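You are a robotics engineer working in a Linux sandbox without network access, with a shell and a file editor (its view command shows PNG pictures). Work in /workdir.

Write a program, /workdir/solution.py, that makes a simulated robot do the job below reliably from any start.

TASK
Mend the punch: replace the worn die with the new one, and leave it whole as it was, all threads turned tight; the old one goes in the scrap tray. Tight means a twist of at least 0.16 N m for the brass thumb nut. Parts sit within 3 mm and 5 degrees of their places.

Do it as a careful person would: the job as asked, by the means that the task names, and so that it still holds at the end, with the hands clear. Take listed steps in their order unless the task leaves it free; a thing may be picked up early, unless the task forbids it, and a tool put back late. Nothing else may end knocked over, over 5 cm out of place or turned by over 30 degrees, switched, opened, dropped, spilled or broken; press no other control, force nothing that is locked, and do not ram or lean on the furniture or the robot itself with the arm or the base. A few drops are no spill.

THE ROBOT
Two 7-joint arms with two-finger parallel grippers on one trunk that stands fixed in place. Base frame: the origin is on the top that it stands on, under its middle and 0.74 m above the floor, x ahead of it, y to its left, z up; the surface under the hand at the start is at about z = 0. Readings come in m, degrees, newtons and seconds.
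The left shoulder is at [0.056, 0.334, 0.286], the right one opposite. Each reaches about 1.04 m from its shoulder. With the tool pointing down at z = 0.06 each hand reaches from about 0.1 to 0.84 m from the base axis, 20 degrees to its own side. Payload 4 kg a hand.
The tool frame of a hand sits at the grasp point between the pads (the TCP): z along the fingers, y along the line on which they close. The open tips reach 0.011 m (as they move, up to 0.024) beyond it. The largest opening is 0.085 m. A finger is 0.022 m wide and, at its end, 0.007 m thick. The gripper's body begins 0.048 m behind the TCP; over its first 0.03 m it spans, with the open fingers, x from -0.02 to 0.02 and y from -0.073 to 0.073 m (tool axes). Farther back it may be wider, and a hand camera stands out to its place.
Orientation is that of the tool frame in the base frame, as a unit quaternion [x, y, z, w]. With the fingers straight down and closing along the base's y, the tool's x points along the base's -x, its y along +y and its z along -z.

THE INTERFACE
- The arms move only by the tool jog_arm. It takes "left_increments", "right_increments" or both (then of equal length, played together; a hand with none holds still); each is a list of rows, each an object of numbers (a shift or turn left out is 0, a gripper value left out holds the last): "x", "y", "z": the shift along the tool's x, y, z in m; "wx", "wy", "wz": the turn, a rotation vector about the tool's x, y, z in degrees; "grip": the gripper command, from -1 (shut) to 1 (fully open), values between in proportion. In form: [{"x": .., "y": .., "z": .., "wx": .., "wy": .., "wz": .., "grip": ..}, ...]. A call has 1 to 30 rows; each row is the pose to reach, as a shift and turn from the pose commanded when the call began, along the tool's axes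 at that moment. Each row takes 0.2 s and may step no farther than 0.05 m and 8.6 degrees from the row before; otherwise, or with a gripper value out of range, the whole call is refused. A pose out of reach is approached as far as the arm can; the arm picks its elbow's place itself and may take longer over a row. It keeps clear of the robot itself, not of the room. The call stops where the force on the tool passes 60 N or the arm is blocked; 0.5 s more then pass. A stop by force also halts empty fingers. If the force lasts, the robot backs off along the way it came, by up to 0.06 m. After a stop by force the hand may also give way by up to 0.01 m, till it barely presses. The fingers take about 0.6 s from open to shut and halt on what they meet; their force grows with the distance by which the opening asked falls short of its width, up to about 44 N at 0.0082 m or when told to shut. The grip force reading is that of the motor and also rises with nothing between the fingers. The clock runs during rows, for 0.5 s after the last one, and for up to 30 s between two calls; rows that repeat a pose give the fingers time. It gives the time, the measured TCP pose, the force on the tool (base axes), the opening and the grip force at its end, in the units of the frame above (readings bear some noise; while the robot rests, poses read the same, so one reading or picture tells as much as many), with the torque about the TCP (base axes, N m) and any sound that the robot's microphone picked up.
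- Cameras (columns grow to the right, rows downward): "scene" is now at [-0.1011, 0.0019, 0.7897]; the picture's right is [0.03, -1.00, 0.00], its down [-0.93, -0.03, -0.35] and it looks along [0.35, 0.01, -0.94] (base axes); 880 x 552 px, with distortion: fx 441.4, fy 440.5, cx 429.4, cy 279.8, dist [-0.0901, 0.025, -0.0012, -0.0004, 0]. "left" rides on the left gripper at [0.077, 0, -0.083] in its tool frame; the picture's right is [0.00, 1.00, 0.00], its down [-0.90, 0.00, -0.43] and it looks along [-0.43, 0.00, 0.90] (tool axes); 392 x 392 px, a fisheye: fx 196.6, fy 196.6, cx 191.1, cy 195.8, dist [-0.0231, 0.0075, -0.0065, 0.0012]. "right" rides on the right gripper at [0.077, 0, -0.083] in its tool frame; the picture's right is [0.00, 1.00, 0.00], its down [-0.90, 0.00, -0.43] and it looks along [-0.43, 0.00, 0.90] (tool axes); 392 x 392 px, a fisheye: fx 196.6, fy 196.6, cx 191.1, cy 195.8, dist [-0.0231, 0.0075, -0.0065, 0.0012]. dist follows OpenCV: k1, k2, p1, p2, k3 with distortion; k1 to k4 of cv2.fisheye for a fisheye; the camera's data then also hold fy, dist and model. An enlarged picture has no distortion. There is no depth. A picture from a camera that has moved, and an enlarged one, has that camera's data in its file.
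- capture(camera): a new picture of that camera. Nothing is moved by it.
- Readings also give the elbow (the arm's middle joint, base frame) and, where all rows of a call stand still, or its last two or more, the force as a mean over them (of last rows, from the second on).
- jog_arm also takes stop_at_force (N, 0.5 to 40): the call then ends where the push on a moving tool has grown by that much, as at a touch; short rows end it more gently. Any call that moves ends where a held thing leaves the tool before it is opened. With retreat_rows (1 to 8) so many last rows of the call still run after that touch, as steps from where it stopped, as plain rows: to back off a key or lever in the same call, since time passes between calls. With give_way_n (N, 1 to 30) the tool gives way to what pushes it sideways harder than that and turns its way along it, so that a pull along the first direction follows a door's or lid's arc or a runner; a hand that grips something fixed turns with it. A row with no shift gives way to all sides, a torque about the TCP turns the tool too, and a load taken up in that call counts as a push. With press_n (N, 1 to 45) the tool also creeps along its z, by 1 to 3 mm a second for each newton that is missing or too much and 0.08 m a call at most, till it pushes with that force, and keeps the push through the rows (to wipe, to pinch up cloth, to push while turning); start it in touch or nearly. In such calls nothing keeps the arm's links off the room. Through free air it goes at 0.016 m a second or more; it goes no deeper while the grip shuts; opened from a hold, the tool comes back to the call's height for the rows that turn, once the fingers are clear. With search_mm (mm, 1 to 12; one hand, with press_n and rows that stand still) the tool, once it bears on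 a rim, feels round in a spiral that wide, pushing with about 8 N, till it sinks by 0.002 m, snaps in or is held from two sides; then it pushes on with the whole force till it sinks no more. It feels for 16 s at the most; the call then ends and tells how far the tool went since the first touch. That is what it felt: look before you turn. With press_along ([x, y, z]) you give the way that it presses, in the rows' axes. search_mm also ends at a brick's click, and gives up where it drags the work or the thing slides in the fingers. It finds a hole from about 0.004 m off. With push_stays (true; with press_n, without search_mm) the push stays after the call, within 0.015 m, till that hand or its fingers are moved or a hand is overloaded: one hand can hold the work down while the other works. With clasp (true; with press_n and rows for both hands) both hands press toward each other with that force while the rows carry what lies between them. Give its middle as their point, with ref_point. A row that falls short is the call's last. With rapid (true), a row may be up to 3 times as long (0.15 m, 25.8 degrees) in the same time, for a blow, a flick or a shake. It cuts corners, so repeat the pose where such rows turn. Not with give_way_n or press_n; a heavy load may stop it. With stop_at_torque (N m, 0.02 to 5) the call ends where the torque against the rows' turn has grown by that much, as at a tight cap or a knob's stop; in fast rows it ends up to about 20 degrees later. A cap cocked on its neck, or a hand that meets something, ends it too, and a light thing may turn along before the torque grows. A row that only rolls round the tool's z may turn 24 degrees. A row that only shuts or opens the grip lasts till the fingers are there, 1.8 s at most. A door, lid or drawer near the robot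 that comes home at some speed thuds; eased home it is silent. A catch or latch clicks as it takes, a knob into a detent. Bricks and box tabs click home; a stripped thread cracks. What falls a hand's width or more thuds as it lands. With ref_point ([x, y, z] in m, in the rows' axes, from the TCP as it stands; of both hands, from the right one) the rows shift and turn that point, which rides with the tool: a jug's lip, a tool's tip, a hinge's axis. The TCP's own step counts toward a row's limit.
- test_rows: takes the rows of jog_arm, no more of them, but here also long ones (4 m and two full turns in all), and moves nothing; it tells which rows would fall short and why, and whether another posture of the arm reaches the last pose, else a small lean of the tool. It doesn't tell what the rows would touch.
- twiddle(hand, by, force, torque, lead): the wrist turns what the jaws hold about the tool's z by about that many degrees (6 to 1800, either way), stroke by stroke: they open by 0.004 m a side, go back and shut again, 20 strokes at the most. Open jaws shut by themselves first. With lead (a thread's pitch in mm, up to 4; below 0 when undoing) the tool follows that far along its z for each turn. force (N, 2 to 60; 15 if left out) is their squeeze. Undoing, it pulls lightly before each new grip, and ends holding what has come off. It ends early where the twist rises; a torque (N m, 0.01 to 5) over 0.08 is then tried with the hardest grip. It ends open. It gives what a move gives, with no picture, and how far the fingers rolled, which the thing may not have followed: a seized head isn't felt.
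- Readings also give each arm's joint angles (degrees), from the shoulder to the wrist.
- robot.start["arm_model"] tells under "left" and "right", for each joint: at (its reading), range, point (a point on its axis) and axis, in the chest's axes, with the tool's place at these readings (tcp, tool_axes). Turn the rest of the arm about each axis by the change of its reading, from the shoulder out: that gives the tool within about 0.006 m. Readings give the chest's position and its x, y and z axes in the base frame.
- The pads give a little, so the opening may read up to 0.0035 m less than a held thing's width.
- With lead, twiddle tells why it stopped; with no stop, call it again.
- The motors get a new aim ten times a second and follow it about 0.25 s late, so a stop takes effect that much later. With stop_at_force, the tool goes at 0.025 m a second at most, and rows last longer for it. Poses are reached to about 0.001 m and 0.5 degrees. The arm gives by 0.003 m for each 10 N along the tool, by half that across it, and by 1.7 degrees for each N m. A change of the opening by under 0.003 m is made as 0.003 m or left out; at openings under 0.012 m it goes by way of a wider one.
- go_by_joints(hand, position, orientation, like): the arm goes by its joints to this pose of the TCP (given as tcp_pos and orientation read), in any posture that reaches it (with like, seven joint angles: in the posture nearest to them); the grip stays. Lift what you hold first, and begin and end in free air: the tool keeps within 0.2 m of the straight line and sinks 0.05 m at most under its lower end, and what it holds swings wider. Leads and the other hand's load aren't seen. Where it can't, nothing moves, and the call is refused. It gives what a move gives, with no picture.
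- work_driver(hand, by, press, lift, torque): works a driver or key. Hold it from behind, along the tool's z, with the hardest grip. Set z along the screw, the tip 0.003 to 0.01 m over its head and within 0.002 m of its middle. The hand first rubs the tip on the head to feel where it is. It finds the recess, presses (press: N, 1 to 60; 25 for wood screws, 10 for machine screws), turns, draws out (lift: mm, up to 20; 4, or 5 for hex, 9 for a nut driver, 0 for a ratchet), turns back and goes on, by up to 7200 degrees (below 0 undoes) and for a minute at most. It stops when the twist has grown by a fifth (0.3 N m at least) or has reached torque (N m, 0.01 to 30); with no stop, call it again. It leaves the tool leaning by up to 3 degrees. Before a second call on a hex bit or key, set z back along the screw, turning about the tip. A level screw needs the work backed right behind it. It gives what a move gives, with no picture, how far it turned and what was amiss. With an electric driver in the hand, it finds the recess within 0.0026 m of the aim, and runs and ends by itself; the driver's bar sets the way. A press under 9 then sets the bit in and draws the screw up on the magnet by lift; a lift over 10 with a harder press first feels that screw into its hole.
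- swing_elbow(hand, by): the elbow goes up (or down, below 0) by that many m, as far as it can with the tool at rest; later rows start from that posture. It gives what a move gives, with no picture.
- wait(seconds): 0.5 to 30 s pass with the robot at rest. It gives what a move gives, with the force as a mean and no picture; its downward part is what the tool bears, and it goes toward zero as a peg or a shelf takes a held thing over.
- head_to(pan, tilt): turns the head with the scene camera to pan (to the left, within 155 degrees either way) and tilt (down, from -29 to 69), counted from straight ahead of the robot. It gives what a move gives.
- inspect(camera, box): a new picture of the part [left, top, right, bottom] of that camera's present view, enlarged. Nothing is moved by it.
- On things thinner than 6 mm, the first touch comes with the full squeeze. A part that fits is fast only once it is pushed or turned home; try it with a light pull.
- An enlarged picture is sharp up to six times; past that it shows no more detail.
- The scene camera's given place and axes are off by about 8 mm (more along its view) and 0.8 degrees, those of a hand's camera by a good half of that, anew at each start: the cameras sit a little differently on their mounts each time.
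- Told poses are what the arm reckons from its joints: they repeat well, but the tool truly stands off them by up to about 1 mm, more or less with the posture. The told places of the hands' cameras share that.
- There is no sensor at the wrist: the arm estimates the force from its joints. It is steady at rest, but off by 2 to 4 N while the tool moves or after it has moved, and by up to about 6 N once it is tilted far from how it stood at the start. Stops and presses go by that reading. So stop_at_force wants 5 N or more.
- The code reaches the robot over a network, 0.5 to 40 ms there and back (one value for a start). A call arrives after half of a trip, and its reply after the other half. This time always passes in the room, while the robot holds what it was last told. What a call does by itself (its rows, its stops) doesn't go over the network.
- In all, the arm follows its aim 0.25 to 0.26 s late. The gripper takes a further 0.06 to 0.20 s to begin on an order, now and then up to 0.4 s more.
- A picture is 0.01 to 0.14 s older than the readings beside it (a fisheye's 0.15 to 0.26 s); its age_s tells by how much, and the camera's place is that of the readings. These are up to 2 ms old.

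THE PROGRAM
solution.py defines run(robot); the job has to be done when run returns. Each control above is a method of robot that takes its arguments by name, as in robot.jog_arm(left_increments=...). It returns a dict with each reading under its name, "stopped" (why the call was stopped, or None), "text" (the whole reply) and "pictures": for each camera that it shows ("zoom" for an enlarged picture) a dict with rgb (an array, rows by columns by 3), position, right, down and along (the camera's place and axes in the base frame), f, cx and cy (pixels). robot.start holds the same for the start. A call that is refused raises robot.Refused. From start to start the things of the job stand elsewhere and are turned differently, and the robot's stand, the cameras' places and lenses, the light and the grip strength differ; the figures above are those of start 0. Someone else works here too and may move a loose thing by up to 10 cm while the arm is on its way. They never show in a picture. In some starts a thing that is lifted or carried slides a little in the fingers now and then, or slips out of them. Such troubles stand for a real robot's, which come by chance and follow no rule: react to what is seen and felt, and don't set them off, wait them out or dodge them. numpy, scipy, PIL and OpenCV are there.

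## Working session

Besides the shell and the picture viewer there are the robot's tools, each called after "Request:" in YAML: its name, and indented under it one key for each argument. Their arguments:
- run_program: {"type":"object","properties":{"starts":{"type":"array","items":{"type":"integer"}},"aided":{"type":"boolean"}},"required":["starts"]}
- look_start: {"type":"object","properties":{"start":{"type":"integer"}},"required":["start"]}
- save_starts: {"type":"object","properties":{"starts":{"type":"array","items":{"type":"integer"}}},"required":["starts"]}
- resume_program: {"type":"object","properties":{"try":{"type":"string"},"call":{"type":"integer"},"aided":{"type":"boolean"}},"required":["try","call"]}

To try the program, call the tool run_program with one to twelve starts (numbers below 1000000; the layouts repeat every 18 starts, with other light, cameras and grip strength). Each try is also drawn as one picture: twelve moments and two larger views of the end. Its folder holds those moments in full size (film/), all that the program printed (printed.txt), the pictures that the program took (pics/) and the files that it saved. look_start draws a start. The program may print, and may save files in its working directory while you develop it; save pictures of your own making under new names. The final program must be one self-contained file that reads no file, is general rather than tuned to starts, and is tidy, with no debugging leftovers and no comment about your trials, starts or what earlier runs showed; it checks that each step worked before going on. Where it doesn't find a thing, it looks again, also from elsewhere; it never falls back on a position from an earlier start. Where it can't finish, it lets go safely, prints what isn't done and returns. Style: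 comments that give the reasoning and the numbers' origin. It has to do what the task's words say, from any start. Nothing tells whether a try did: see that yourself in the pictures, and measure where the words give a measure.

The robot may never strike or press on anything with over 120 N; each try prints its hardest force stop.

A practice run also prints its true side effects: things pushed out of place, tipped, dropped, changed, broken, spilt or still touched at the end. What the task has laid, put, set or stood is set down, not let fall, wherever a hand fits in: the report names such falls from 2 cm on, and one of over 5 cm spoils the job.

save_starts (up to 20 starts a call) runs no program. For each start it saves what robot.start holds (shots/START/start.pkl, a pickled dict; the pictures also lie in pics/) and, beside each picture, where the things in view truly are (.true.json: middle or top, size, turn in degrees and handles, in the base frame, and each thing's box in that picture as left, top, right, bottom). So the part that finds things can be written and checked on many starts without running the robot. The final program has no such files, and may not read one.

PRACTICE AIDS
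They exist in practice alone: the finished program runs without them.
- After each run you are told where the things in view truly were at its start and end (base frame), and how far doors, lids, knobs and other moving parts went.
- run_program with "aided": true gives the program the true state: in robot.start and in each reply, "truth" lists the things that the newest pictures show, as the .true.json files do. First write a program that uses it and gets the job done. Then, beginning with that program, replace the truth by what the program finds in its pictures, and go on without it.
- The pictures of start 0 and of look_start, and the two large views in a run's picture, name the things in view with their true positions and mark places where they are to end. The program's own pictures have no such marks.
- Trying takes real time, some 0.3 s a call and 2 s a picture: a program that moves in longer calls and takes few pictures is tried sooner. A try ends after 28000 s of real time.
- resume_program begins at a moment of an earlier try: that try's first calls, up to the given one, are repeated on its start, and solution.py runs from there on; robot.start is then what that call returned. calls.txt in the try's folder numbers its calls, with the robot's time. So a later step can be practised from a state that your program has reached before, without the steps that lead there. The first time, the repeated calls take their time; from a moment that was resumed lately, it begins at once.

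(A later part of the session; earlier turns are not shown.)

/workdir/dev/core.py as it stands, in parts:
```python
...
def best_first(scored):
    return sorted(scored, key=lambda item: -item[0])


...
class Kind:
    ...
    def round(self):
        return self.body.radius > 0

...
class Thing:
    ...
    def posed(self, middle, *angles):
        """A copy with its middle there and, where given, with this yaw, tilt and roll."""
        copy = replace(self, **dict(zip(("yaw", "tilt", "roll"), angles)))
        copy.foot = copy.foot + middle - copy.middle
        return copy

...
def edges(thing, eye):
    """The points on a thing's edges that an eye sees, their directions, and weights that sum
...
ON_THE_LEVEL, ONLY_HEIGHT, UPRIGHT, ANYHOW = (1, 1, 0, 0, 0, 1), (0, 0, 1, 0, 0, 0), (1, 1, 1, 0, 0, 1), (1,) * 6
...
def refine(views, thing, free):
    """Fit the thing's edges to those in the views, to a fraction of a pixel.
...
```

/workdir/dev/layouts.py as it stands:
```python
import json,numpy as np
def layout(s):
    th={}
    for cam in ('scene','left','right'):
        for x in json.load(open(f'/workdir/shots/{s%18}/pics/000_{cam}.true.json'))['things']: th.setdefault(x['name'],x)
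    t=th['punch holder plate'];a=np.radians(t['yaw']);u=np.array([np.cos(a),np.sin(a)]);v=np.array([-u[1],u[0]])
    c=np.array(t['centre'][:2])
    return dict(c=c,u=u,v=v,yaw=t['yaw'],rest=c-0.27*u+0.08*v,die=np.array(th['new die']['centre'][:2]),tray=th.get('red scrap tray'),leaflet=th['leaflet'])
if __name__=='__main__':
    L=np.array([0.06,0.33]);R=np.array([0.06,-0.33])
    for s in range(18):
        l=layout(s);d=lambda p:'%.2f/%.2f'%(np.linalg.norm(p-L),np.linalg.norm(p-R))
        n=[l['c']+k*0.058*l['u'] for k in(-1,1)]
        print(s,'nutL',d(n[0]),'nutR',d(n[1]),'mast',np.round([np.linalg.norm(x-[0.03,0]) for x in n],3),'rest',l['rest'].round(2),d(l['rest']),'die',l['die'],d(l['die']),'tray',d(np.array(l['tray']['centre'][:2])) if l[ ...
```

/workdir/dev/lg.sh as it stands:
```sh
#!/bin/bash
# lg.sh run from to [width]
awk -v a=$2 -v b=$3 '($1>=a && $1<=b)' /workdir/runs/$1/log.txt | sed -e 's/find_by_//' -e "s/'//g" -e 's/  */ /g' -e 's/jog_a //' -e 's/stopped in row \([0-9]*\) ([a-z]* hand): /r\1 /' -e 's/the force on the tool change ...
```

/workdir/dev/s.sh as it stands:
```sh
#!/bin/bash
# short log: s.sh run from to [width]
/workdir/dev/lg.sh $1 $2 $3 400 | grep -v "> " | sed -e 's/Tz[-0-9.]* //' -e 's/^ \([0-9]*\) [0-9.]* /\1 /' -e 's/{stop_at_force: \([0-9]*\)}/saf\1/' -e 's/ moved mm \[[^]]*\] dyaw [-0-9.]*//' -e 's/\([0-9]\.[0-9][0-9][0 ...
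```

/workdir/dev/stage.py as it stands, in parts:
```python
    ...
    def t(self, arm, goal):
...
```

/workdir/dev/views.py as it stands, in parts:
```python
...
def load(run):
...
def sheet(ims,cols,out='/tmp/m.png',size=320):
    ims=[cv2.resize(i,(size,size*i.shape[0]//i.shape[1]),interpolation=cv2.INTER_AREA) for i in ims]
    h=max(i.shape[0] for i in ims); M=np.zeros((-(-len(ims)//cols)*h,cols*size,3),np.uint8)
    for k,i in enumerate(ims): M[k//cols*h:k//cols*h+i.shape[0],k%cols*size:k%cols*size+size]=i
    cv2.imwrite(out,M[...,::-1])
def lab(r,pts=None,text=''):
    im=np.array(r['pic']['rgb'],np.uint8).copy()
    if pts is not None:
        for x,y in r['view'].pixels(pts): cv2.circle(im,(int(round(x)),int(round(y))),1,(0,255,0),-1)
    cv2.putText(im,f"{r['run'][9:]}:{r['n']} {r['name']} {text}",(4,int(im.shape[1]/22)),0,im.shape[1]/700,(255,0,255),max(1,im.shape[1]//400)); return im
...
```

View /tmp/m.png

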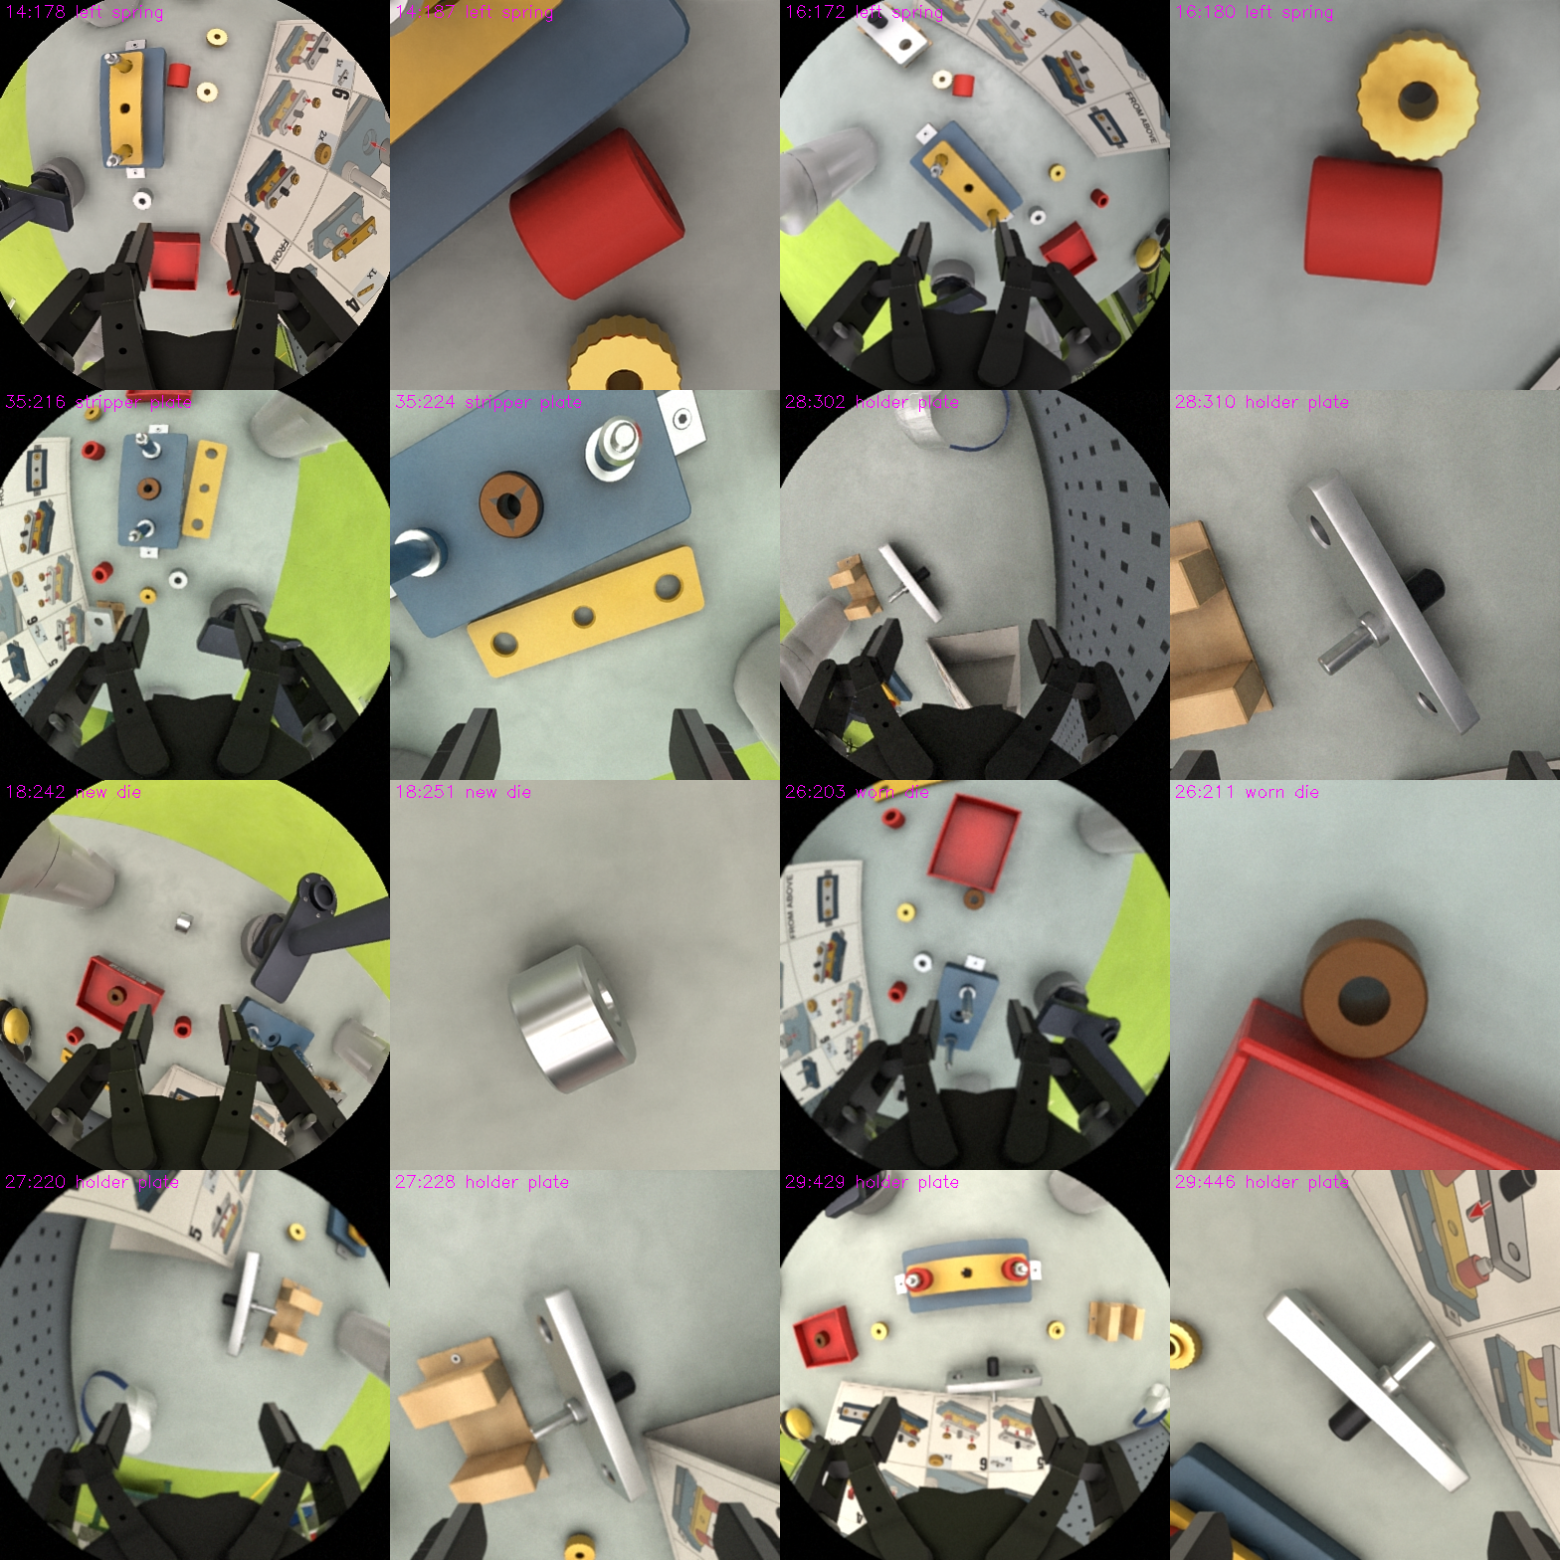

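```bash
cd /workdir; dev/s.sh 018_start33 181 185; echo; dev/s.sh 018_start33 254 258; grep EXAM runs/018_start33/log.txt | cut -c1-150; echo; dev/s.sh 018_start18 231 236; echo;  dev/s.sh 018_start29 272 277;  grep EXAM runs/018_start29/log.txt | head -6| cut -c1-150; echo; grep "EXAM\|LEG\|PRINT" runs/018_start19/log.txt | awk '$1>115 && ($1<150 || $1>400)' | sed 's/  */ /g' | cut -c1-170|head -32; echo;  grep "EXAM\|LEG\|PRINT" runs/018_start22/log.txt | sed 's/  */ /g'| cut -c1-170 | head -24
```

```text
181 . l 2 p [0.198 -0.260 0.087] y-77.7 l-0.2 w0.060 F [0.2 -0.2 -0.3] 
182 . l 6 saf10 p [0.197 -0.261 0.059] y-77.7 l-0.2 w0.060 F [-0.4 0. -1.5] 
183 . l 1 p [0.198 -0.260 0.060] y-78.2 l-0.2 w0.044 F [-0.7 0.2 -0.3] 
184 . l 12 p [0.197 -0.261 0.121] y-77.9 l-0.1 w0.022 F [1. 0.3 0.5] STOP r9 the held thing left the tool 
184 ! Lost in take: the stripper plate is not in the fingers
184 PRINT the stripper plate is not in the fingers; trying again
185 . l 1 p [0.197 -0.261 0.121] y-77.9 l-0.1 w0.060 F [1. 0.5 0.1] 

254 . r 6 saf10 p [0.130 0.071 0.034] y0.1 l-9.8 w0.047 F [0.9 -2.2 0.3] 
255 . r 1 p [0.130 0.072 0.035] y0.1 l-9.8 w0.032 F [0.8 -1.6 0.9] 
256 . r 5 p [0.130 0.072 0.071] y0.1 l-9.8 w0.032 F [1. -1.6 -1.9] 
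257 . r 22 p [0.252 -0.038 0.113] y-30.2 l-10.3 w0.000 F [-1. 0.2 1.1] STOP r11 the held thing left the tool 
257 ! Lost in set_down: the worn die is not in the fingers
257 PRINT the worn die is not in the fingers; trying again
258 . r 1 p [0.252 -0.038 0.113] y-30.2 l-10.2 w0.047 F [-0.8 -0.1 0.7] 
  35   70.8     EXAMINED [ 0.2528 -0.421   0.01  ] ypr -53 0 0 miss mm [-1.2  2. ] top 0.0 tilt 0/0
 198  455.2      EXAMINED [ 0.1976 -0.2606  0.0421] ypr -78 0 0 miss mm [-1.4 -0.6] top 0.1 tilt 0/0 yaw 0.1
 271  592.2      EXAMINED [ 0.2199 -0.0047  0.0713] ypr 0 0 0 miss mm [-1.1  0.3] top -0.7 tilt 0/0
 319  682.7      EXAMINED [ 0.226  -0.1823  0.0344] ypr -55 0 0 miss mm [-1.  -0.3] top 0.4 tilt 0/0
 432  869.6      EXAMINED [ 0.2363 -0.079   0.0115] ypr -24 0 0 miss mm [-1.7 -0. ] top 0.0 tilt 0/180
 490 1036.9      EXAMINED [ 0.1865 -0.2039  0.1028] ypr -17 0 0 miss mm [-0.5  0.1] top -3.7 tilt 0/180

231 SEE edges pic 231 new die scores [0.74, 0.28] at [0.044 -0.130 0. ] miss mm [-0.5 0.1] top 0.0 tilt 0/0
232 . r 2 p [0.048 -0.127 0.063] y44.9 l-17.0 w0.047 F [-0.1 0.9 1.2] 
233 . r 6 saf10 p [0.049 -0.127 0.035] y44.9 l-17.0 w0.047 F [-1.3 0.6 0.7] 
234 . r 1 p [0.049 -0.127 0.035] y44.9 l-17.2 w0.031 F [-0.8 0.8 1. ] 
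235 . r 5 p [0.048 -0.126 0.073] y44.9 l-17.0 w0.002 F [-1.5 1.7 -0.7] STOP r5 the held thing left the tool 
235 ! Lost in take: the new die is not in the fingers
235 PRINT the new die is not in the fingers; trying again
236 . r 1 p [0.048 -0.126 0.073] y44.9 l-17.0 w0.047 F [-1.4 1.8 -0.6] 

272 . r 2 p [0.052 0.090 0.059] y105.0 l-0.2 w0.048 F [-1.2 3.2 1.7] 
273 . r 6 saf10 p [0.052 0.089 0.032 ] y105.0 l-0.3 w0.048 F [-1.6 1.4 0.6] 
274 . r 1 p [0.052 0.090 0.032] y105.0 l-0.3 w0.032 F [-1.9 0.5 -0.3] 
275 . r 5 p [0.052 0.090 0.069] y105.0 l-0.2 w0.032 F [-0.7 1.3 -1.5] 
276 . r 11 p [0.170 0.121 0.074 ] y76.5 l-0.1 w0.000 F [-3.1 0. -0.7] STOP r8 the held thing left the tool 
276 ! Lost in fit: the new die is not in the fingers
276 PRINT the new die is not in the fingers; trying again
277 . r 1 p [0.171 0.121 0.073] y76.6 l-0.1 w0.047 F [-2.7 0.1 -0.7] 
  38   76.7     EXAMINED [0.0536 0.0909 0.01  ] ypr 15 0 0 miss mm [-0.4 -0.1] top 0.0 tilt 0/0
  92  219.9      EXAMINED [ 0.261  -0.0423  0.0115] ypr -43 0 0 miss mm [-1.  -0.3] top -0.0 tilt 0/0
 158  380.0      EXAMINED [0.2444 0.2524 0.0115] ypr -42 0 0 miss mm [-0.6 -0.6] top 0.0 tilt 0/180
 179  420.1      EXAMINED [0.3155 0.235  0.0115] ypr -50 0 0 miss mm [-0.5  0. ] top 0.0 tilt 0/180
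 290  601.7      EXAMINED [0.1275 0.1165 0.01  ] ypr -7 0 0 miss mm [-0.5 -0.5] top 0.0 tilt 0/0
 386  780.6      EXAMINED no miss mm [-13.1   0.9] top 4.5 tilt 33/90 yaw 1.3

 118 313.1 PRINT STAGED left nut tilt 45.0 [0.24 0.09 0.08]
 123 322.8 PRINT the left nut is not in the fingers; trying again
 139 355.5 EXAMINED [0.1354 0.2346 0.0115] ypr -22 0 0 miss mm [-0.6 -0.4] top -0.0 tilt 0/180
 139 355.5 LEG right -10 pick [ 0.1384 0.2338 0.0287 345. -10. ] put [ 0.1482 0.1642 0.0287 45. -10. ] onto None
 404 878.1 PRINT the left nut does not get tight; trying again
 419 911.6 EXAMINED [0.1571 0.0355 0.1018] ypr 61 -0 178 miss mm [-0.9 0.5] top 1.5 tilt 178/180
 419 911.6 LEG right -40 flip pick [ 0.1677 0.0355 0.1253 359.4679 -38.1459] put [ 0.3383 0.3682 0.0286 60. 40. ] onto None
 423 925.7 PRINT the left nut is not where it was; trying again
 437 957.7 EXAMINED [0.1572 0.0356 0.1026] ypr -17 0 0 miss mm [-0.8 0.6] top -3.9 tilt 0/180
 437 957.7 LEG right 0 pick [ 0.1572 0.0356 0.1182 345. 0. ] put [ 0.1572 0.036 0.1231 525. 0. ] onto punch
 460 1033.4 PRINT the left nut is not in the fingers; trying again
 474 1065.6 EXAMINED [0.1573 0.0364 0.1026] ypr -23 0 0 miss mm [-0.7 0.4] top -3.9 tilt 0/180
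 474 1065.6 LEG right 0 pick [ 0.1573 0.0364 0.1182 345. 0. ] put [ 0.1572 0.036 0.1231 525. 0. ] onto punch
 483 1088.4 PRINT the left nut is not in the fingers; trying again
 497 1120.2 EXAMINED [0.1575 0.0362 0.1026] ypr -22 0 0 miss mm [-0.5 0.2] top -3.9 tilt 0/180
 497 1120.2 LEG right 0 pick [ 0.1575 0.0362 0.1182 345. 0. ] put [ 0.1572 0.036 0.1231 525. 0. ] onto punch
 506 1142.4 PRINT the left nut is not in the fingers; trying again
 520 1173.9 EXAMINED [0.1574 0.036 0.1018] ypr -17 0 0 miss mm [-0.6 -0. ] top -4.7 tilt 0/180
 520 1173.9 PRINT there is no way to carry the left nut; trying again
 524 1189.1 PRINT there is no way to carry the left nut; trying again
 526 1192.8 PRINT there is no way to carry the left nut; trying again
 528 1196.5 PRINT there is no way to carry the left nut; trying again
 530 1200.2 PRINT there is no way to carry the left nut; trying again
 532 1203.8 PRINT there is no way to carry the left nut; trying again
 534 1207.5 PRINT there is no way to carry the left nut; trying again
 534 1207.5 PRINT Stopped: the left nut could not be moved.
 534 1207.5 PRINT Not done: left nut to the punch; right nut to the punch

 38 79.6 EXAMINED [0.2292 0.1244 0.01 ] ypr -172 0 0 miss mm [0.2 0.4] top -0.0 tilt 0/0
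 41 85.9 LEG right 0 pick [ 0.1259 0.0501 0.1231 330. 0. ] put [ 0.254 0. 0.0271 105. 0. ] onto None
 73 185.8 PRINT STAGED right nut tilt 25.0 [0.24 0.06 0.08]
 78 194.7 PRINT the right nut is not in the fingers; trying again
 92 222.8 EXAMINED [0.259 0.0234 0.0068] ypr 89 -3 -179 miss mm [-0. -0.6] top 1.7 tilt 177/180
 92 222.8 LEG right -40 flip pick [ 0.2572 0.0333 0.0305 100.3454 -36.9346] put [ 0.2569 0.0251 0.0286 105. 40. ] onto None
 116 269.7 EXAMINED [0.2287 0.1244 0.0191] ypr -20 17 9 miss mm [-17.3 85.4] top -7.2 tilt 19/90
 116 269.7 LEG right -10 pick [ 0.2305 0.1223 0.0363 131.216 9.1236] put [ 0.3072 -0.033 0.0287 105. -10. ] onto None
 120 279.9 PRINT the right nut is not where it was; trying again
 134 303.2 EXAMINED [0.2286 0.1241 0.0167] ypr 21 0 0 miss mm [-17.4 85.1] top -13.8 tilt 0/90
 134 303.2 LEG right 10 pick [ 0.2264 0.1219 0.0338 45. 10. ] put [ 0.3072 -0.039 0.0287 75. 10. ] onto None
 149 328.1 PRINT the right nut is not where it was; trying again
 165 358.6 EXAMINED [ 0.3085 -0.0367 0.0161] ypr 57 0 0 miss mm [ 62.5 -75.7] top -14.4 tilt 0/90
 165 358.6 LEG right 0 pick [ 0.3085 -0.0367 0.0317 15. 0. ] put [ 0.344 -0.126 0.0271 30. 0. ] onto None
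 170 369.3 PRINT the right nut is not where it was; trying again
 186 396.0 EXAMINED [ 0.3082 -0.037 0.0155] ypr -68 0 0 miss mm [ 62.2 -76. ] top -15.0 tilt 0/90
 186 396.0 LEG right 0 pick [ 0.3082 -0.037 0.0311 15. 0. ] put [ 0.344 -0.126 0.0271 30. 0. ] onto None
 191 407.9 PRINT the right nut is not where it was; trying again
 208 437.1 EXAMINED [ 0.3083 -0.0371 0.0157] ypr 94 0 0 miss mm [ 62.3 -76.1] top -14.8 tilt 0/90
 208 437.1 LEG right 0 pick [ 0.3083 -0.0371 0.0313 15. 0. ] put [ 0.344 -0.126 0.0271 30. 0. ] onto None
 213 448.4 PRINT the right nut is not where it was; trying again
 230 477.7 EXAMINED [ 0.3084 -0.0371 0.016 ] ypr 50 0 0 miss mm [ 62.4 -76.1] top -14.5 tilt 0/90
 230 477.7 LEG right 0 pick [ 0.3084 -0.0371 0.0316 15. 0. ] put [ 0.344 -0.126 0.0271 30. 0. ] onto None
 240 496.3 PRINT the right nut is not in the fingers; trying again
```

```bash
cd /workdir; cat > /tmp/v.py <<'E'
import sys; sys.path.insert(0,'/workdir/dev')
from views import *
ims=[]
for s,a,b in [(19,125,142),(19,410,445),(22,80,150)]:
    rs=[r for r in load(f'018_start{s}') if a<=(r['n'] or 0)<=b and r['pic'].get('model')!='fisheye']
    ims+=[lab(r) for r in rs]
sheet(ims,7,size=200)
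E
OMP_NUM_THREADS=1 python3 /tmp/v.py
```

```text
(no output)
```

View /tmp/m.png

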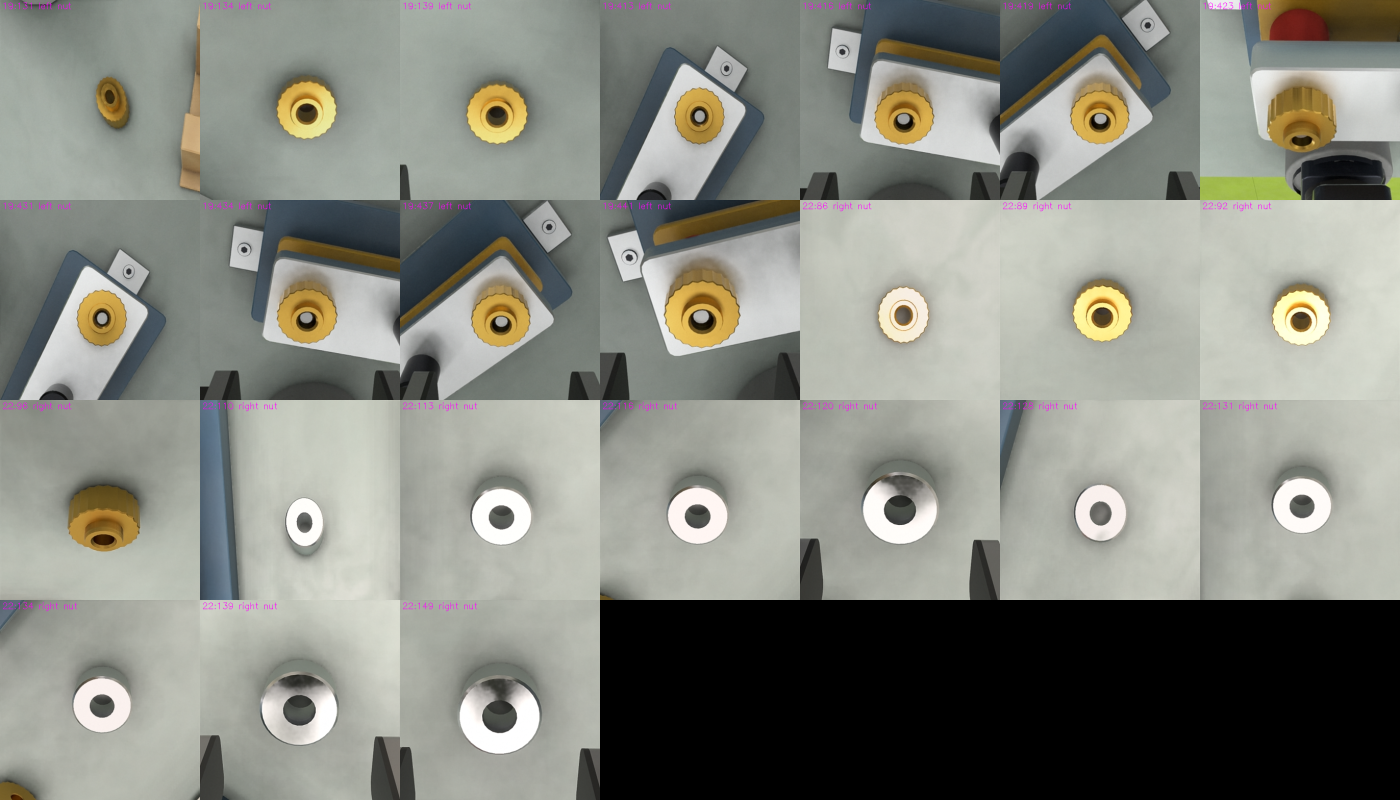

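```bash
cd /workdir
cat dev/exam.py dev/mock.py; for s in 27 29; do dev/s.sh 018_start$s 138 446 200 | grep "fallen.*holder\|EXAM.*/118\|EXAM.*/90" | head -14; echo; done; python3 - <<'E'
import sys; sys.path.insert(0,'/workdir/dev')
from views import *
r=[r for r in load('018_start27')][-1]
print([t for t in r['pic']['truth'] if 'holder' in t['name']])
E
```

```text
"""replay the joint fits of Scout.examine"""
import sys,re,glob
sys.path.insert(0,'/workdir/dev')
from replay import *
def groups(run):
    G=[];cur=None
    for l in open(f'/workdir/runs/{run}/log.txt'):
        if '> examine' in l: cur=[]
        elif 'EXAMINED' in l: G.append(cur); cur=None
        elif cur is not None and 'find_fallen' in l: cur.append(int(l.split('pic')[1].split()[0]))
    R={r['n']:r for r in load(run) if r['f']=='find_fallen'}
    return [[R[n] for n in g] for g in G]
if __name__=='__main__':
  for run in sys.argv[1:]:
    for g in groups(run):
        views=[];starts=[];single=[]
        for r in g:
            f=find_fallen(r['view'],r['thing'],*r['args']); single.append(round(float(f[0][0]),2) if f else 0)
            f=[s for sc,s in f if sc>.45][:5]
            if f: views.append(r['view']); starts+=[s.posed(s.middle+a*unit(s.middle-r['view'].eye)) for s in f for a in np.linspace(-.012,.012,5)]
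        fits=best_first(refine(views,s,ANYHOW) for s in starts)
        if not fits: print(run,g[0]['n'],single); continue
        sc,s=fits[0]
        up=refine(views,s.posed(s.middle,s.yaw,0,0),UPRIGHT)
        print(run[4:],g[0]['n'],g[0]['name'],single,'joint %.2f'%sc,'tipped',s.tipped,'low %.1f'%(1000*s.at(*cloud(s.kind).T)[:,2].min()),miss(g[0]['kind'],s,g[-1]['pic']['truth']).round(1),'| up %.2f z %.1f'%(up[0],up[1].foot[2]*1000))
"""kinematic stand-in for logic tests"""
import sys,pickle,time,io,contextlib
sys.path.insert(0,'/workdir/dev')
import core
from core import *
from layouts import layout
np.set_printoptions(precision=3,suppress=True,linewidth=200)
COL=dict(brass=(230,190,100),red=(190,50,45),steel=(235,235,240),amber=(170,120,50),dark=(50,50,55),blue=(70,90,115),wood=(200,160,120))
class Mock:
    class Refused(Exception): pass
    def __init__(s,n):
        s.start=st=pickle.load(open(f'/workdir/shots/{n}/start.pkl','rb')); l=layout(n); s.t=0; s.pics=0; s.calls=0
        s.f={h:(np.array(st[h+'_tcp_pos']),Rotation.from_quat(st[h+'_orientation']).as_matrix()) for h in('left','right')}; s.f0=dict(s.f)
        s.w={'left':.085,'right':.085}; s.held={}; s.force=0; s.lag=0
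        s.base=Thing('base',BASE,np.r_[l['c'],0],l['yaw'])
        s.parts=[Thing(nm,k,s.base.at(u,0,k.seat),l['yaw']) for nm,k,u in STACK]+[Thing('new die',NEW_DIE,np.r_[l['die'],0])]
        tr=Thing('tray',TRAY,np.r_[l['tray']['centre'][:2],0],l['tray']['yaw']) if l['tray'] else Thing('tray',TRAY,s.base.at(.29,.06),l['yaw'])
        if n%18==13: tr=Thing('tray',TRAY,s.base.at(.15,.045),l['yaw']-42)
        s.tray=tr; s.rest=Thing('rest',REST,np.r_[l['rest'],0],l['yaw'])
        s.turn={p:0 for p in s.parts if p.kind is NUT}
    def reply(s,**k):
        r={'stopped':None,'text':'','time_s':s.t}; s.calls+=1
        for h,(p,R) in s.f.items():
            sh=np.array([.06,.33 if h=='left' else -.33,.2858]); l=p-WRIST*R[:,2]-sh; d=np.linalg.norm(l); a=(UPPER_ARM**2-FOREARM**2+d*d)/2/d
            up=np.cross(np.cross(l,(0,0,1)),l); up/=np.linalg.norm(up)
            r.update({h+'_tcp_pos':p-s.lag*UP*(h in s.held),h+'_orientation':Rotation.from_matrix(R).as_quat(),h+'_gripper_width':s.w[h],h+'_force':[0,0,s.force],h+'_elbow':sh+l*a/d+up*np.sqrt(max(UPPER_ARM**2-a*a,1e-6))})
        r.update(k); return r
    def support(s,p):
        if min(apart(p.foot,s.base.at(u)) for u in (0,*POSTS))<0.002: return p.kind.seat+(0.0075 if p.kind is NUT and p not in s.turn else 0)
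        if apart(p.foot,s.rest.foot)<0.02: return REST.height
        if s.tray.beside(TRAY.body,p.foot)<-0.02: return .005
        return .024 if s.base.beside(BASE.body,p.foot)<0 else 0
    def jog_arm(s,**k):
        h='left' if 'left_increments' in k else 'right'; rows=k[h+'_increments']; p0,R0=s.f[h]; s.t+=.5; s.lag=0
        assert 1<=len(rows)<=30
        last=np.zeros(6)
        for r in rows:
            v=np.array([r.get(c,0) for c in('x','y','z','wx','wy','wz')],float); d=v-last; last=v; s.t+=.2
            assert np.linalg.norm(d[:3])<=.05 and np.linalg.norm(d[3:])<=(24 if not d[3:5].any() else 8.6),d
            p,R=s.f[h]=(p0+R0@v[:3],R0@Rotation.from_rotvec(v[3:],degrees=True).as_matrix()); pose=pose_of(p,R)
            if h in s.held:
                H=s.held[h]; q=H.part
                if q in s.turn:
                    s.turn[q]-=d[5]
                    if s.turn[q]<0: s.turn[q]=0; return s.reply(stopped='torque')
                    q.foot=np.r_[q.foot[:2],NUT.seat+s.turn[q]/360*PITCH]
                    if s.turn[q]>2150 and H.foot(pose)[2]>q.foot[2]+.002: del s.turn[q]
                    else: s.lag=H.foot(pose)[2]-q.foot[2] if s.turn[q]>2000 else 0
                else:
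                    q.foot,q.yaw=H.foot(pose),pose[3]+H.yaw; under=s.support(q)-q.foot[2]
                    if under>0.0005:
                        q.foot[2]+=under; s.f[h]=(p+(0,0,under),R)
                        if q.kind is NUT and q.foot[2]>.09: s.turn[q]=2160
                        return s.reply(stopped='force')
            if 'grip' in r:
                s.w[h]=(r['grip']+1)/2*.085; s.t+=.6
                if r['grip']>-1: s.held.pop(h,None)
                else:
                    for q in s.parts:
                        if np.linalg.norm(q.at(z=q.kind.tips+.008)-p-.017*R[:,2])<.008: s.held[h]=Hold(q,pose,Grip(0,0,0,0)); s.w[h]=q.kind.width
        return s.reply()
    def test_rows(s,**k):
        assert len(list(k.values())[0])<=30
        return {'text':'every row is in reach'}
    def wait(s,seconds): s.t+=seconds; return s.reply()
    def head_to(s,**k): return s.reply()
    def swing_elbow(s,**k): return s.reply()
    go_by_joints=swing_elbow
    def twiddle(s,**k): s.held.pop(k['hand'],None); s.t+=11; return s.reply(stopped='the twist at the wrist rose to the torque asked for')
    def inspect(s,camera,box): return s.capture(camera,box)
    def capture(s,camera,box=None):
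        c=dict(s.start['pictures'][camera]); s.pics+=1
        if camera=='scene': return s.reply(pictures={'scene':c})
        (p,R),(p0,R0)=s.f[camera],s.f0[camera]; M=R@R0.T
        c['position']=p+M@(c['position']-p0)
        for a in('right','down','along'): c[a]=M@c[a]
        if box:
            lo,hi=np.tan((np.reshape(box,(2,2))-(c['cx'],c['cy']))/c['f']); f=392/(hi-lo).max()
            c.update(f=f,fy=f,model=None,cx=196-f*(lo+hi)[0]/2,cy=196-f*(lo+hi)[1]/2)
        v=View(c,()); im=np.full((392,392,3),170,np.uint8)
        def fill(P,col):
            if ((P-v.eye)@v.axes[:,2]).min()>0.01: cv2.fillConvexPoly(im,cv2.convexHull(np.rint(v.pixels(P)*16).astype(np.int32)),col,cv2.LINE_8,4)
        dense=lambda P:np.linspace(P,np.roll(P,1,0),6).reshape(-1,3)
        for t,so in sorted(((t,so) for t in s.parts+[s.base,s.tray,s.rest] for so in t.kind.solids),key=lambda x:x[0].foot[2]+(x[1].high if x[1].colour else x[1].low)):
            col=np.array(COL.get(so.colour,(200,200,200)),float)
            fill(np.vstack([dense(t.outline(so,z)) for z in(so.low,so.high)]),tuple(col*.7)); fill(dense(t.outline(so,so.high)),tuple(col))
            if so is t.kind.body:
                for u,d in t.kind.bores: fill(t.outline(pin(d,0,0,u=u),so.high),(40,40,40))
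        c['rgb']=im
        return s.reply(pictures={'zoom' if box else camera:c})
if __name__=='__main__':
    cl=Planner.choose_leg
    def choose(self,part,goal):
        leg=cl(self,part,goal); b=self.room.base; o=leg.place[:3]-b.foot; last=leg.onto is goal
        if goal is not b or not last: print('  %s %s%d(%.2f,%.2f)%s'%(part.name.split()[-1][:3] if 'plate' not in part.name else part.name[:3],leg.grip.arm.side[0],leg.grip.lean,o@toward(b.yaw),o@toward(b.yaw+90),'' if last else '*')+('' if abs(leg.put[4]-leg.grip.lean)<1 else '>%d'%leg.put[4]),end='')
        return leg
    Planner.choose_leg=choose
    for n in map(int,sys.argv[1:]):
        m=Mock(n); t=time.time(); print(n,end='')
        try: run(m)
        except Trouble as e: print('TROUBLE',e)
        print(' | sim %.0f calls %d pics %d cpu %.0f'%(m.t,m.calls,m.pics,time.time()-t),flush=True)
144 SEE find_fallen pic 144 holder plate scores [0.42, 0.42, 0.41] at [0.363 0.269 0.055 ] miss mm [56.2 -117.8] top 16.6 tilt 91/118 yaw -33.5
147 SEE find_fallen pic 147 holder plate scores [0.46, 0.44, 0.43] at [0.179 0.115 0.086] miss mm [-125.2 -267.9] top 64.2 tilt 3/118 yaw -6.4
149 SEE find_fallen pic 149 holder plate scores [0.40, 0.39, 0.39] at [0.175 0.105 0.107] miss mm [-124.2 -277.4] top 83.1 tilt 30/118 yaw -6.3
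149 EXAMINED no miss mm [-125.2 -267.9] top 64.2 tilt 3/118 yaw -6.4
152 SEE find_fallen pic 152 holder plate scores [0.64, 0.60, 0.53] at [0.306 0.384 0.028] miss mm [6.2 3.1] top -14.6 tilt 101/118 yaw 0.0
154 SEE find_fallen pic 154 holder plate scores [0.58, 0.56, 0.53] at [0.302 0.387 0.012] miss mm [1.3 5.7] top -29.3 tilt 95/118 yaw -4.2
157 SEE find_fallen pic 157 holder plate scores [0.57, 0.52, 0.51] at [0.299 0.383 0.005] miss mm [-1.5 2.2] top -36.3 tilt 95/118 yaw 0.7
161 SEE find_fallen pic 161 holder plate scores [0.49, 0.47, 0.46] at [0.304 0.387 0.036] miss mm [3.9 7. ] top -5.8 tilt 91/118 yaw 8.0
161 EXAMINED no miss mm [6.2 3.1] top -14.6 tilt 101/118 yaw 0.0
164 SEE find_fallen pic 164 holder plate scores [0.48, 0.41, 0.39] at [0.265 0.390 0.041 ] miss mm [-41.4 6.6] top -2.1 tilt 97/118 yaw -6.8
166 SEE find_fallen pic 166 holder plate scores [0.39, 0.38, 0.38] at [0.267 0.366 0.024] miss mm [-40.3 -19.8] top -18.0 tilt 87/118 yaw 10.2
166 EXAMINED no miss mm [-41.4 6.6] top -2.1 tilt 97/118 yaw -6.8
169 SEE find_fallen pic 169 holder plate scores [0.50, 0.45, 0.45] at [0.157 0.171 0.012] miss mm [-146.9 -207.9] top -30.3 tilt 94/118 yaw -6.6
171 SEE find_fallen pic 171 holder plate scores [0.45, 0.40, 0.37] at [0.158 0.172 0.012 ] miss mm [-146.4 -207.9] top -30.1 tilt 92/118 yaw -6.8

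378 SEE find_fallen pic 378 holder plate scores [0.55, 0.51, 0.47] at [0.37 0.135 0.014] miss mm [-7.8 0.1] top 9.0 tilt 33/90 yaw 1.5
380 SEE find_fallen pic 380 holder plate scores [0.61, 0.56, 0.54] at [0.377 0.134 0.023] miss mm [0.4 0.1] top -1.1 tilt 90/90 yaw -0.4
383 SEE find_fallen pic 383 holder plate scores [0.72, 0.66, 0.60] at [0.375 0.135 0.019] miss mm [-1.9 0.9] top -3.2 tilt 89/90 yaw -0.2
386 SEE find_fallen pic 386 holder plate scores [0.60, 0.55, 0.55] at [0.378 0.133 0.019] miss mm [0.8 -1. ] top -1.4 tilt 90/90 yaw 0.1
386 EXAMINED no miss mm [-13.1 0.9] top 4.5 tilt 33/90 yaw 1.3
388 SEE find_fallen pic 388 holder plate scores [0.32, 0.28, 0.27] at [0.214 0.009 0.117] miss mm [-157.4 -119.2] top 101.3 tilt 65/90 yaw -13.5
388 EXAMINED no miss mm [-184.4 -162.4] top 84.8 tilt 91/90 yaw 1.4
390 SEE find_fallen pic 390 holder plate scores [0.36, 0.35, 0.34] at [0.224 0.156 0.077 ] miss mm [-145. 20.9] top 71.6 tilt 32/90 yaw -5.7
390 EXAMINED no miss mm [-176.6 -5.7] top 58.4 tilt 1/90 yaw -2.5
393 SEE find_fallen pic 393 holder plate scores [0.42, 0.41, 0.39] at [0.146 0.144 0.127] miss mm [-227.8 7.4] top 124.5 tilt 15/90 yaw 0.9
396 SEE find_fallen pic 396 holder plate scores [0.49, 0.46, 0.46] at [0.359 0.113 0.048] miss mm [-18.2 -20.4] top 29.6 tilt 62/90 yaw -1.0
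398 SEE find_fallen pic 398 holder plate scores [0.57, 0.44, 0.44] at [0.374 0.132 0.028] miss mm [-2.3 -1.8] top 5.8 tilt 92/90 yaw -1.0
398 EXAMINED no miss mm [-18.2 -20.4] top 29.6 tilt 62/90 yaw -1.0
400 SEE find_fallen pic 400 holder plate scores [0.41, 0.37, 0.36] at [0.201 0.123 0.055] miss mm [-172.9 -15.8] top 63.9 tilt 33/90 yaw 0.9

[{'name': 'punch holder plate', 'centre': [0.304, 0.383, 0.027], 'size': [0.156, 0.048, 0.082], 'yaw': -79.0, 'tilt': 118, 'foot_top_z': [-0.013, 0.067]}]
```

```bash
cd /workdir; cat dev/replay.py; cat > /tmp/v.py <<'E'
import sys; sys.path.insert(0,'/workdir/dev')
from views import *
ims=[]
for s,ns,mid,ypr in [(29,(380,383,386),(0.369,0.1355,0.024),(-95,0,90)),(27,(154,157,161),(0.3,0.382,0.025),(-79,0,-118))]:
    rs=[r for r in load(f'018_start{s}') if r['n'] in ns]; V=[r['view'] for r in rs]
    t=rs[0]['thing']
    sc,f=best_first(refine(V,t.posed(np.array(mid)+(dx,0,0),ypr[0],0,r*ypr[2]),ANYHOW) for dx in np.arange(-.008,.012,.002) for r in (1,-1))[0]
    print(sc,f.middle,f.yaw,f.tilt,f.roll,[round(refine([v],f,ANYHOW)[0],2) for v in V])
    ims+=[lab(r,edges(f,r['view'].eye)[0]) for r in rs]
sheet(ims,3,size=480)
E
OMP_NUM_THREADS=1 python3 /tmp/v.py
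```

```text
import sys,collections
sys.path.insert(0,'/workdir/dev')
from views import *
TN = dict(NUT='brass thumb nut', SPRING='red urethane spring', NEW_DIE='new die', WORN_DIE='worn die', STRIPPER='yellow stripper plate', HOLDER='punch holder plate', TRAY='red scrap tray')
def miss(kn,thing,truth):
    c=[t for t in truth or () if t.get('name')==TN.get(kn) and 'centre' in t]
    if not c: return np.full(3,np.nan)
    cl=thing.foot+cloud(thing.kind)@thing.axes.T; mid=(cl.min(0)+cl.max(0))/2
    t=min(c,key=lambda t:np.linalg.norm(t['centre']-mid))
    return 1000*np.r_[mid[:2]-t['centre'][:2],cl[:,2].max()-t['foot_top_z'][1]]
if __name__=='__main__':
    R=collections.defaultdict(list)
    for run in sys.argv[1:]:
        for r in load(run):
            if r['f'] not in('find_by_edges','find_in_hand') or r['thing'] is None: continue
            a=[x for x in r['args'] if np.isscalar(x)][:1]
            out=find_by_edges(r['view'],r['thing'],*a) if r['f']=='find_by_edges' else [find_in_hand(r['view'],r['thing'])]
            s=out[0][0] if out else 0
            m=miss(r['kind'],out[0][1],r['pic'].get('truth')) if out else np.full(3,np.nan)
            far=[x[0] for x in out if apart(x[1].foot,out[0][1].foot)>0.004]
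            R[r['f'],r['kind']].append((s,np.hypot(*m[:2]),m[2],far[0] if far else 0,f"{run[9:]}:{r['n']}"))
    for k,v in sorted(R.items()):
        print(k,len(v),'low',[(round(x[0],2),x[4]) for x in sorted(v)[:3]],'med %.2f'%np.median([x[0] for x in v]),'2nd %.2f'%max(x[3] for x in v))
        print('     xy',[(round(x[1],1),x[4]) for x in sorted(v,key=lambda x:-np.nan_to_num(x[1]))[:4]],'z',np.nanmin([x[2] for x in v]).round(1),np.nanmax([x[2] for x in v]).round(1))
0.6566056288253065 [0.3689 0.1354 0.0245] -95.46623948986759 -0.19468802866668383 90.69490932484827 [np.float64(0.69), np.float64(0.75), np.float64(0.71)]
0.6003165659615728 [0.307  0.385  0.0232] -79.0092779860557 1.1981057596676257 -118.25677353896292 [np.float64(0.73), np.float64(0.68), np.float64(0.73)]
```

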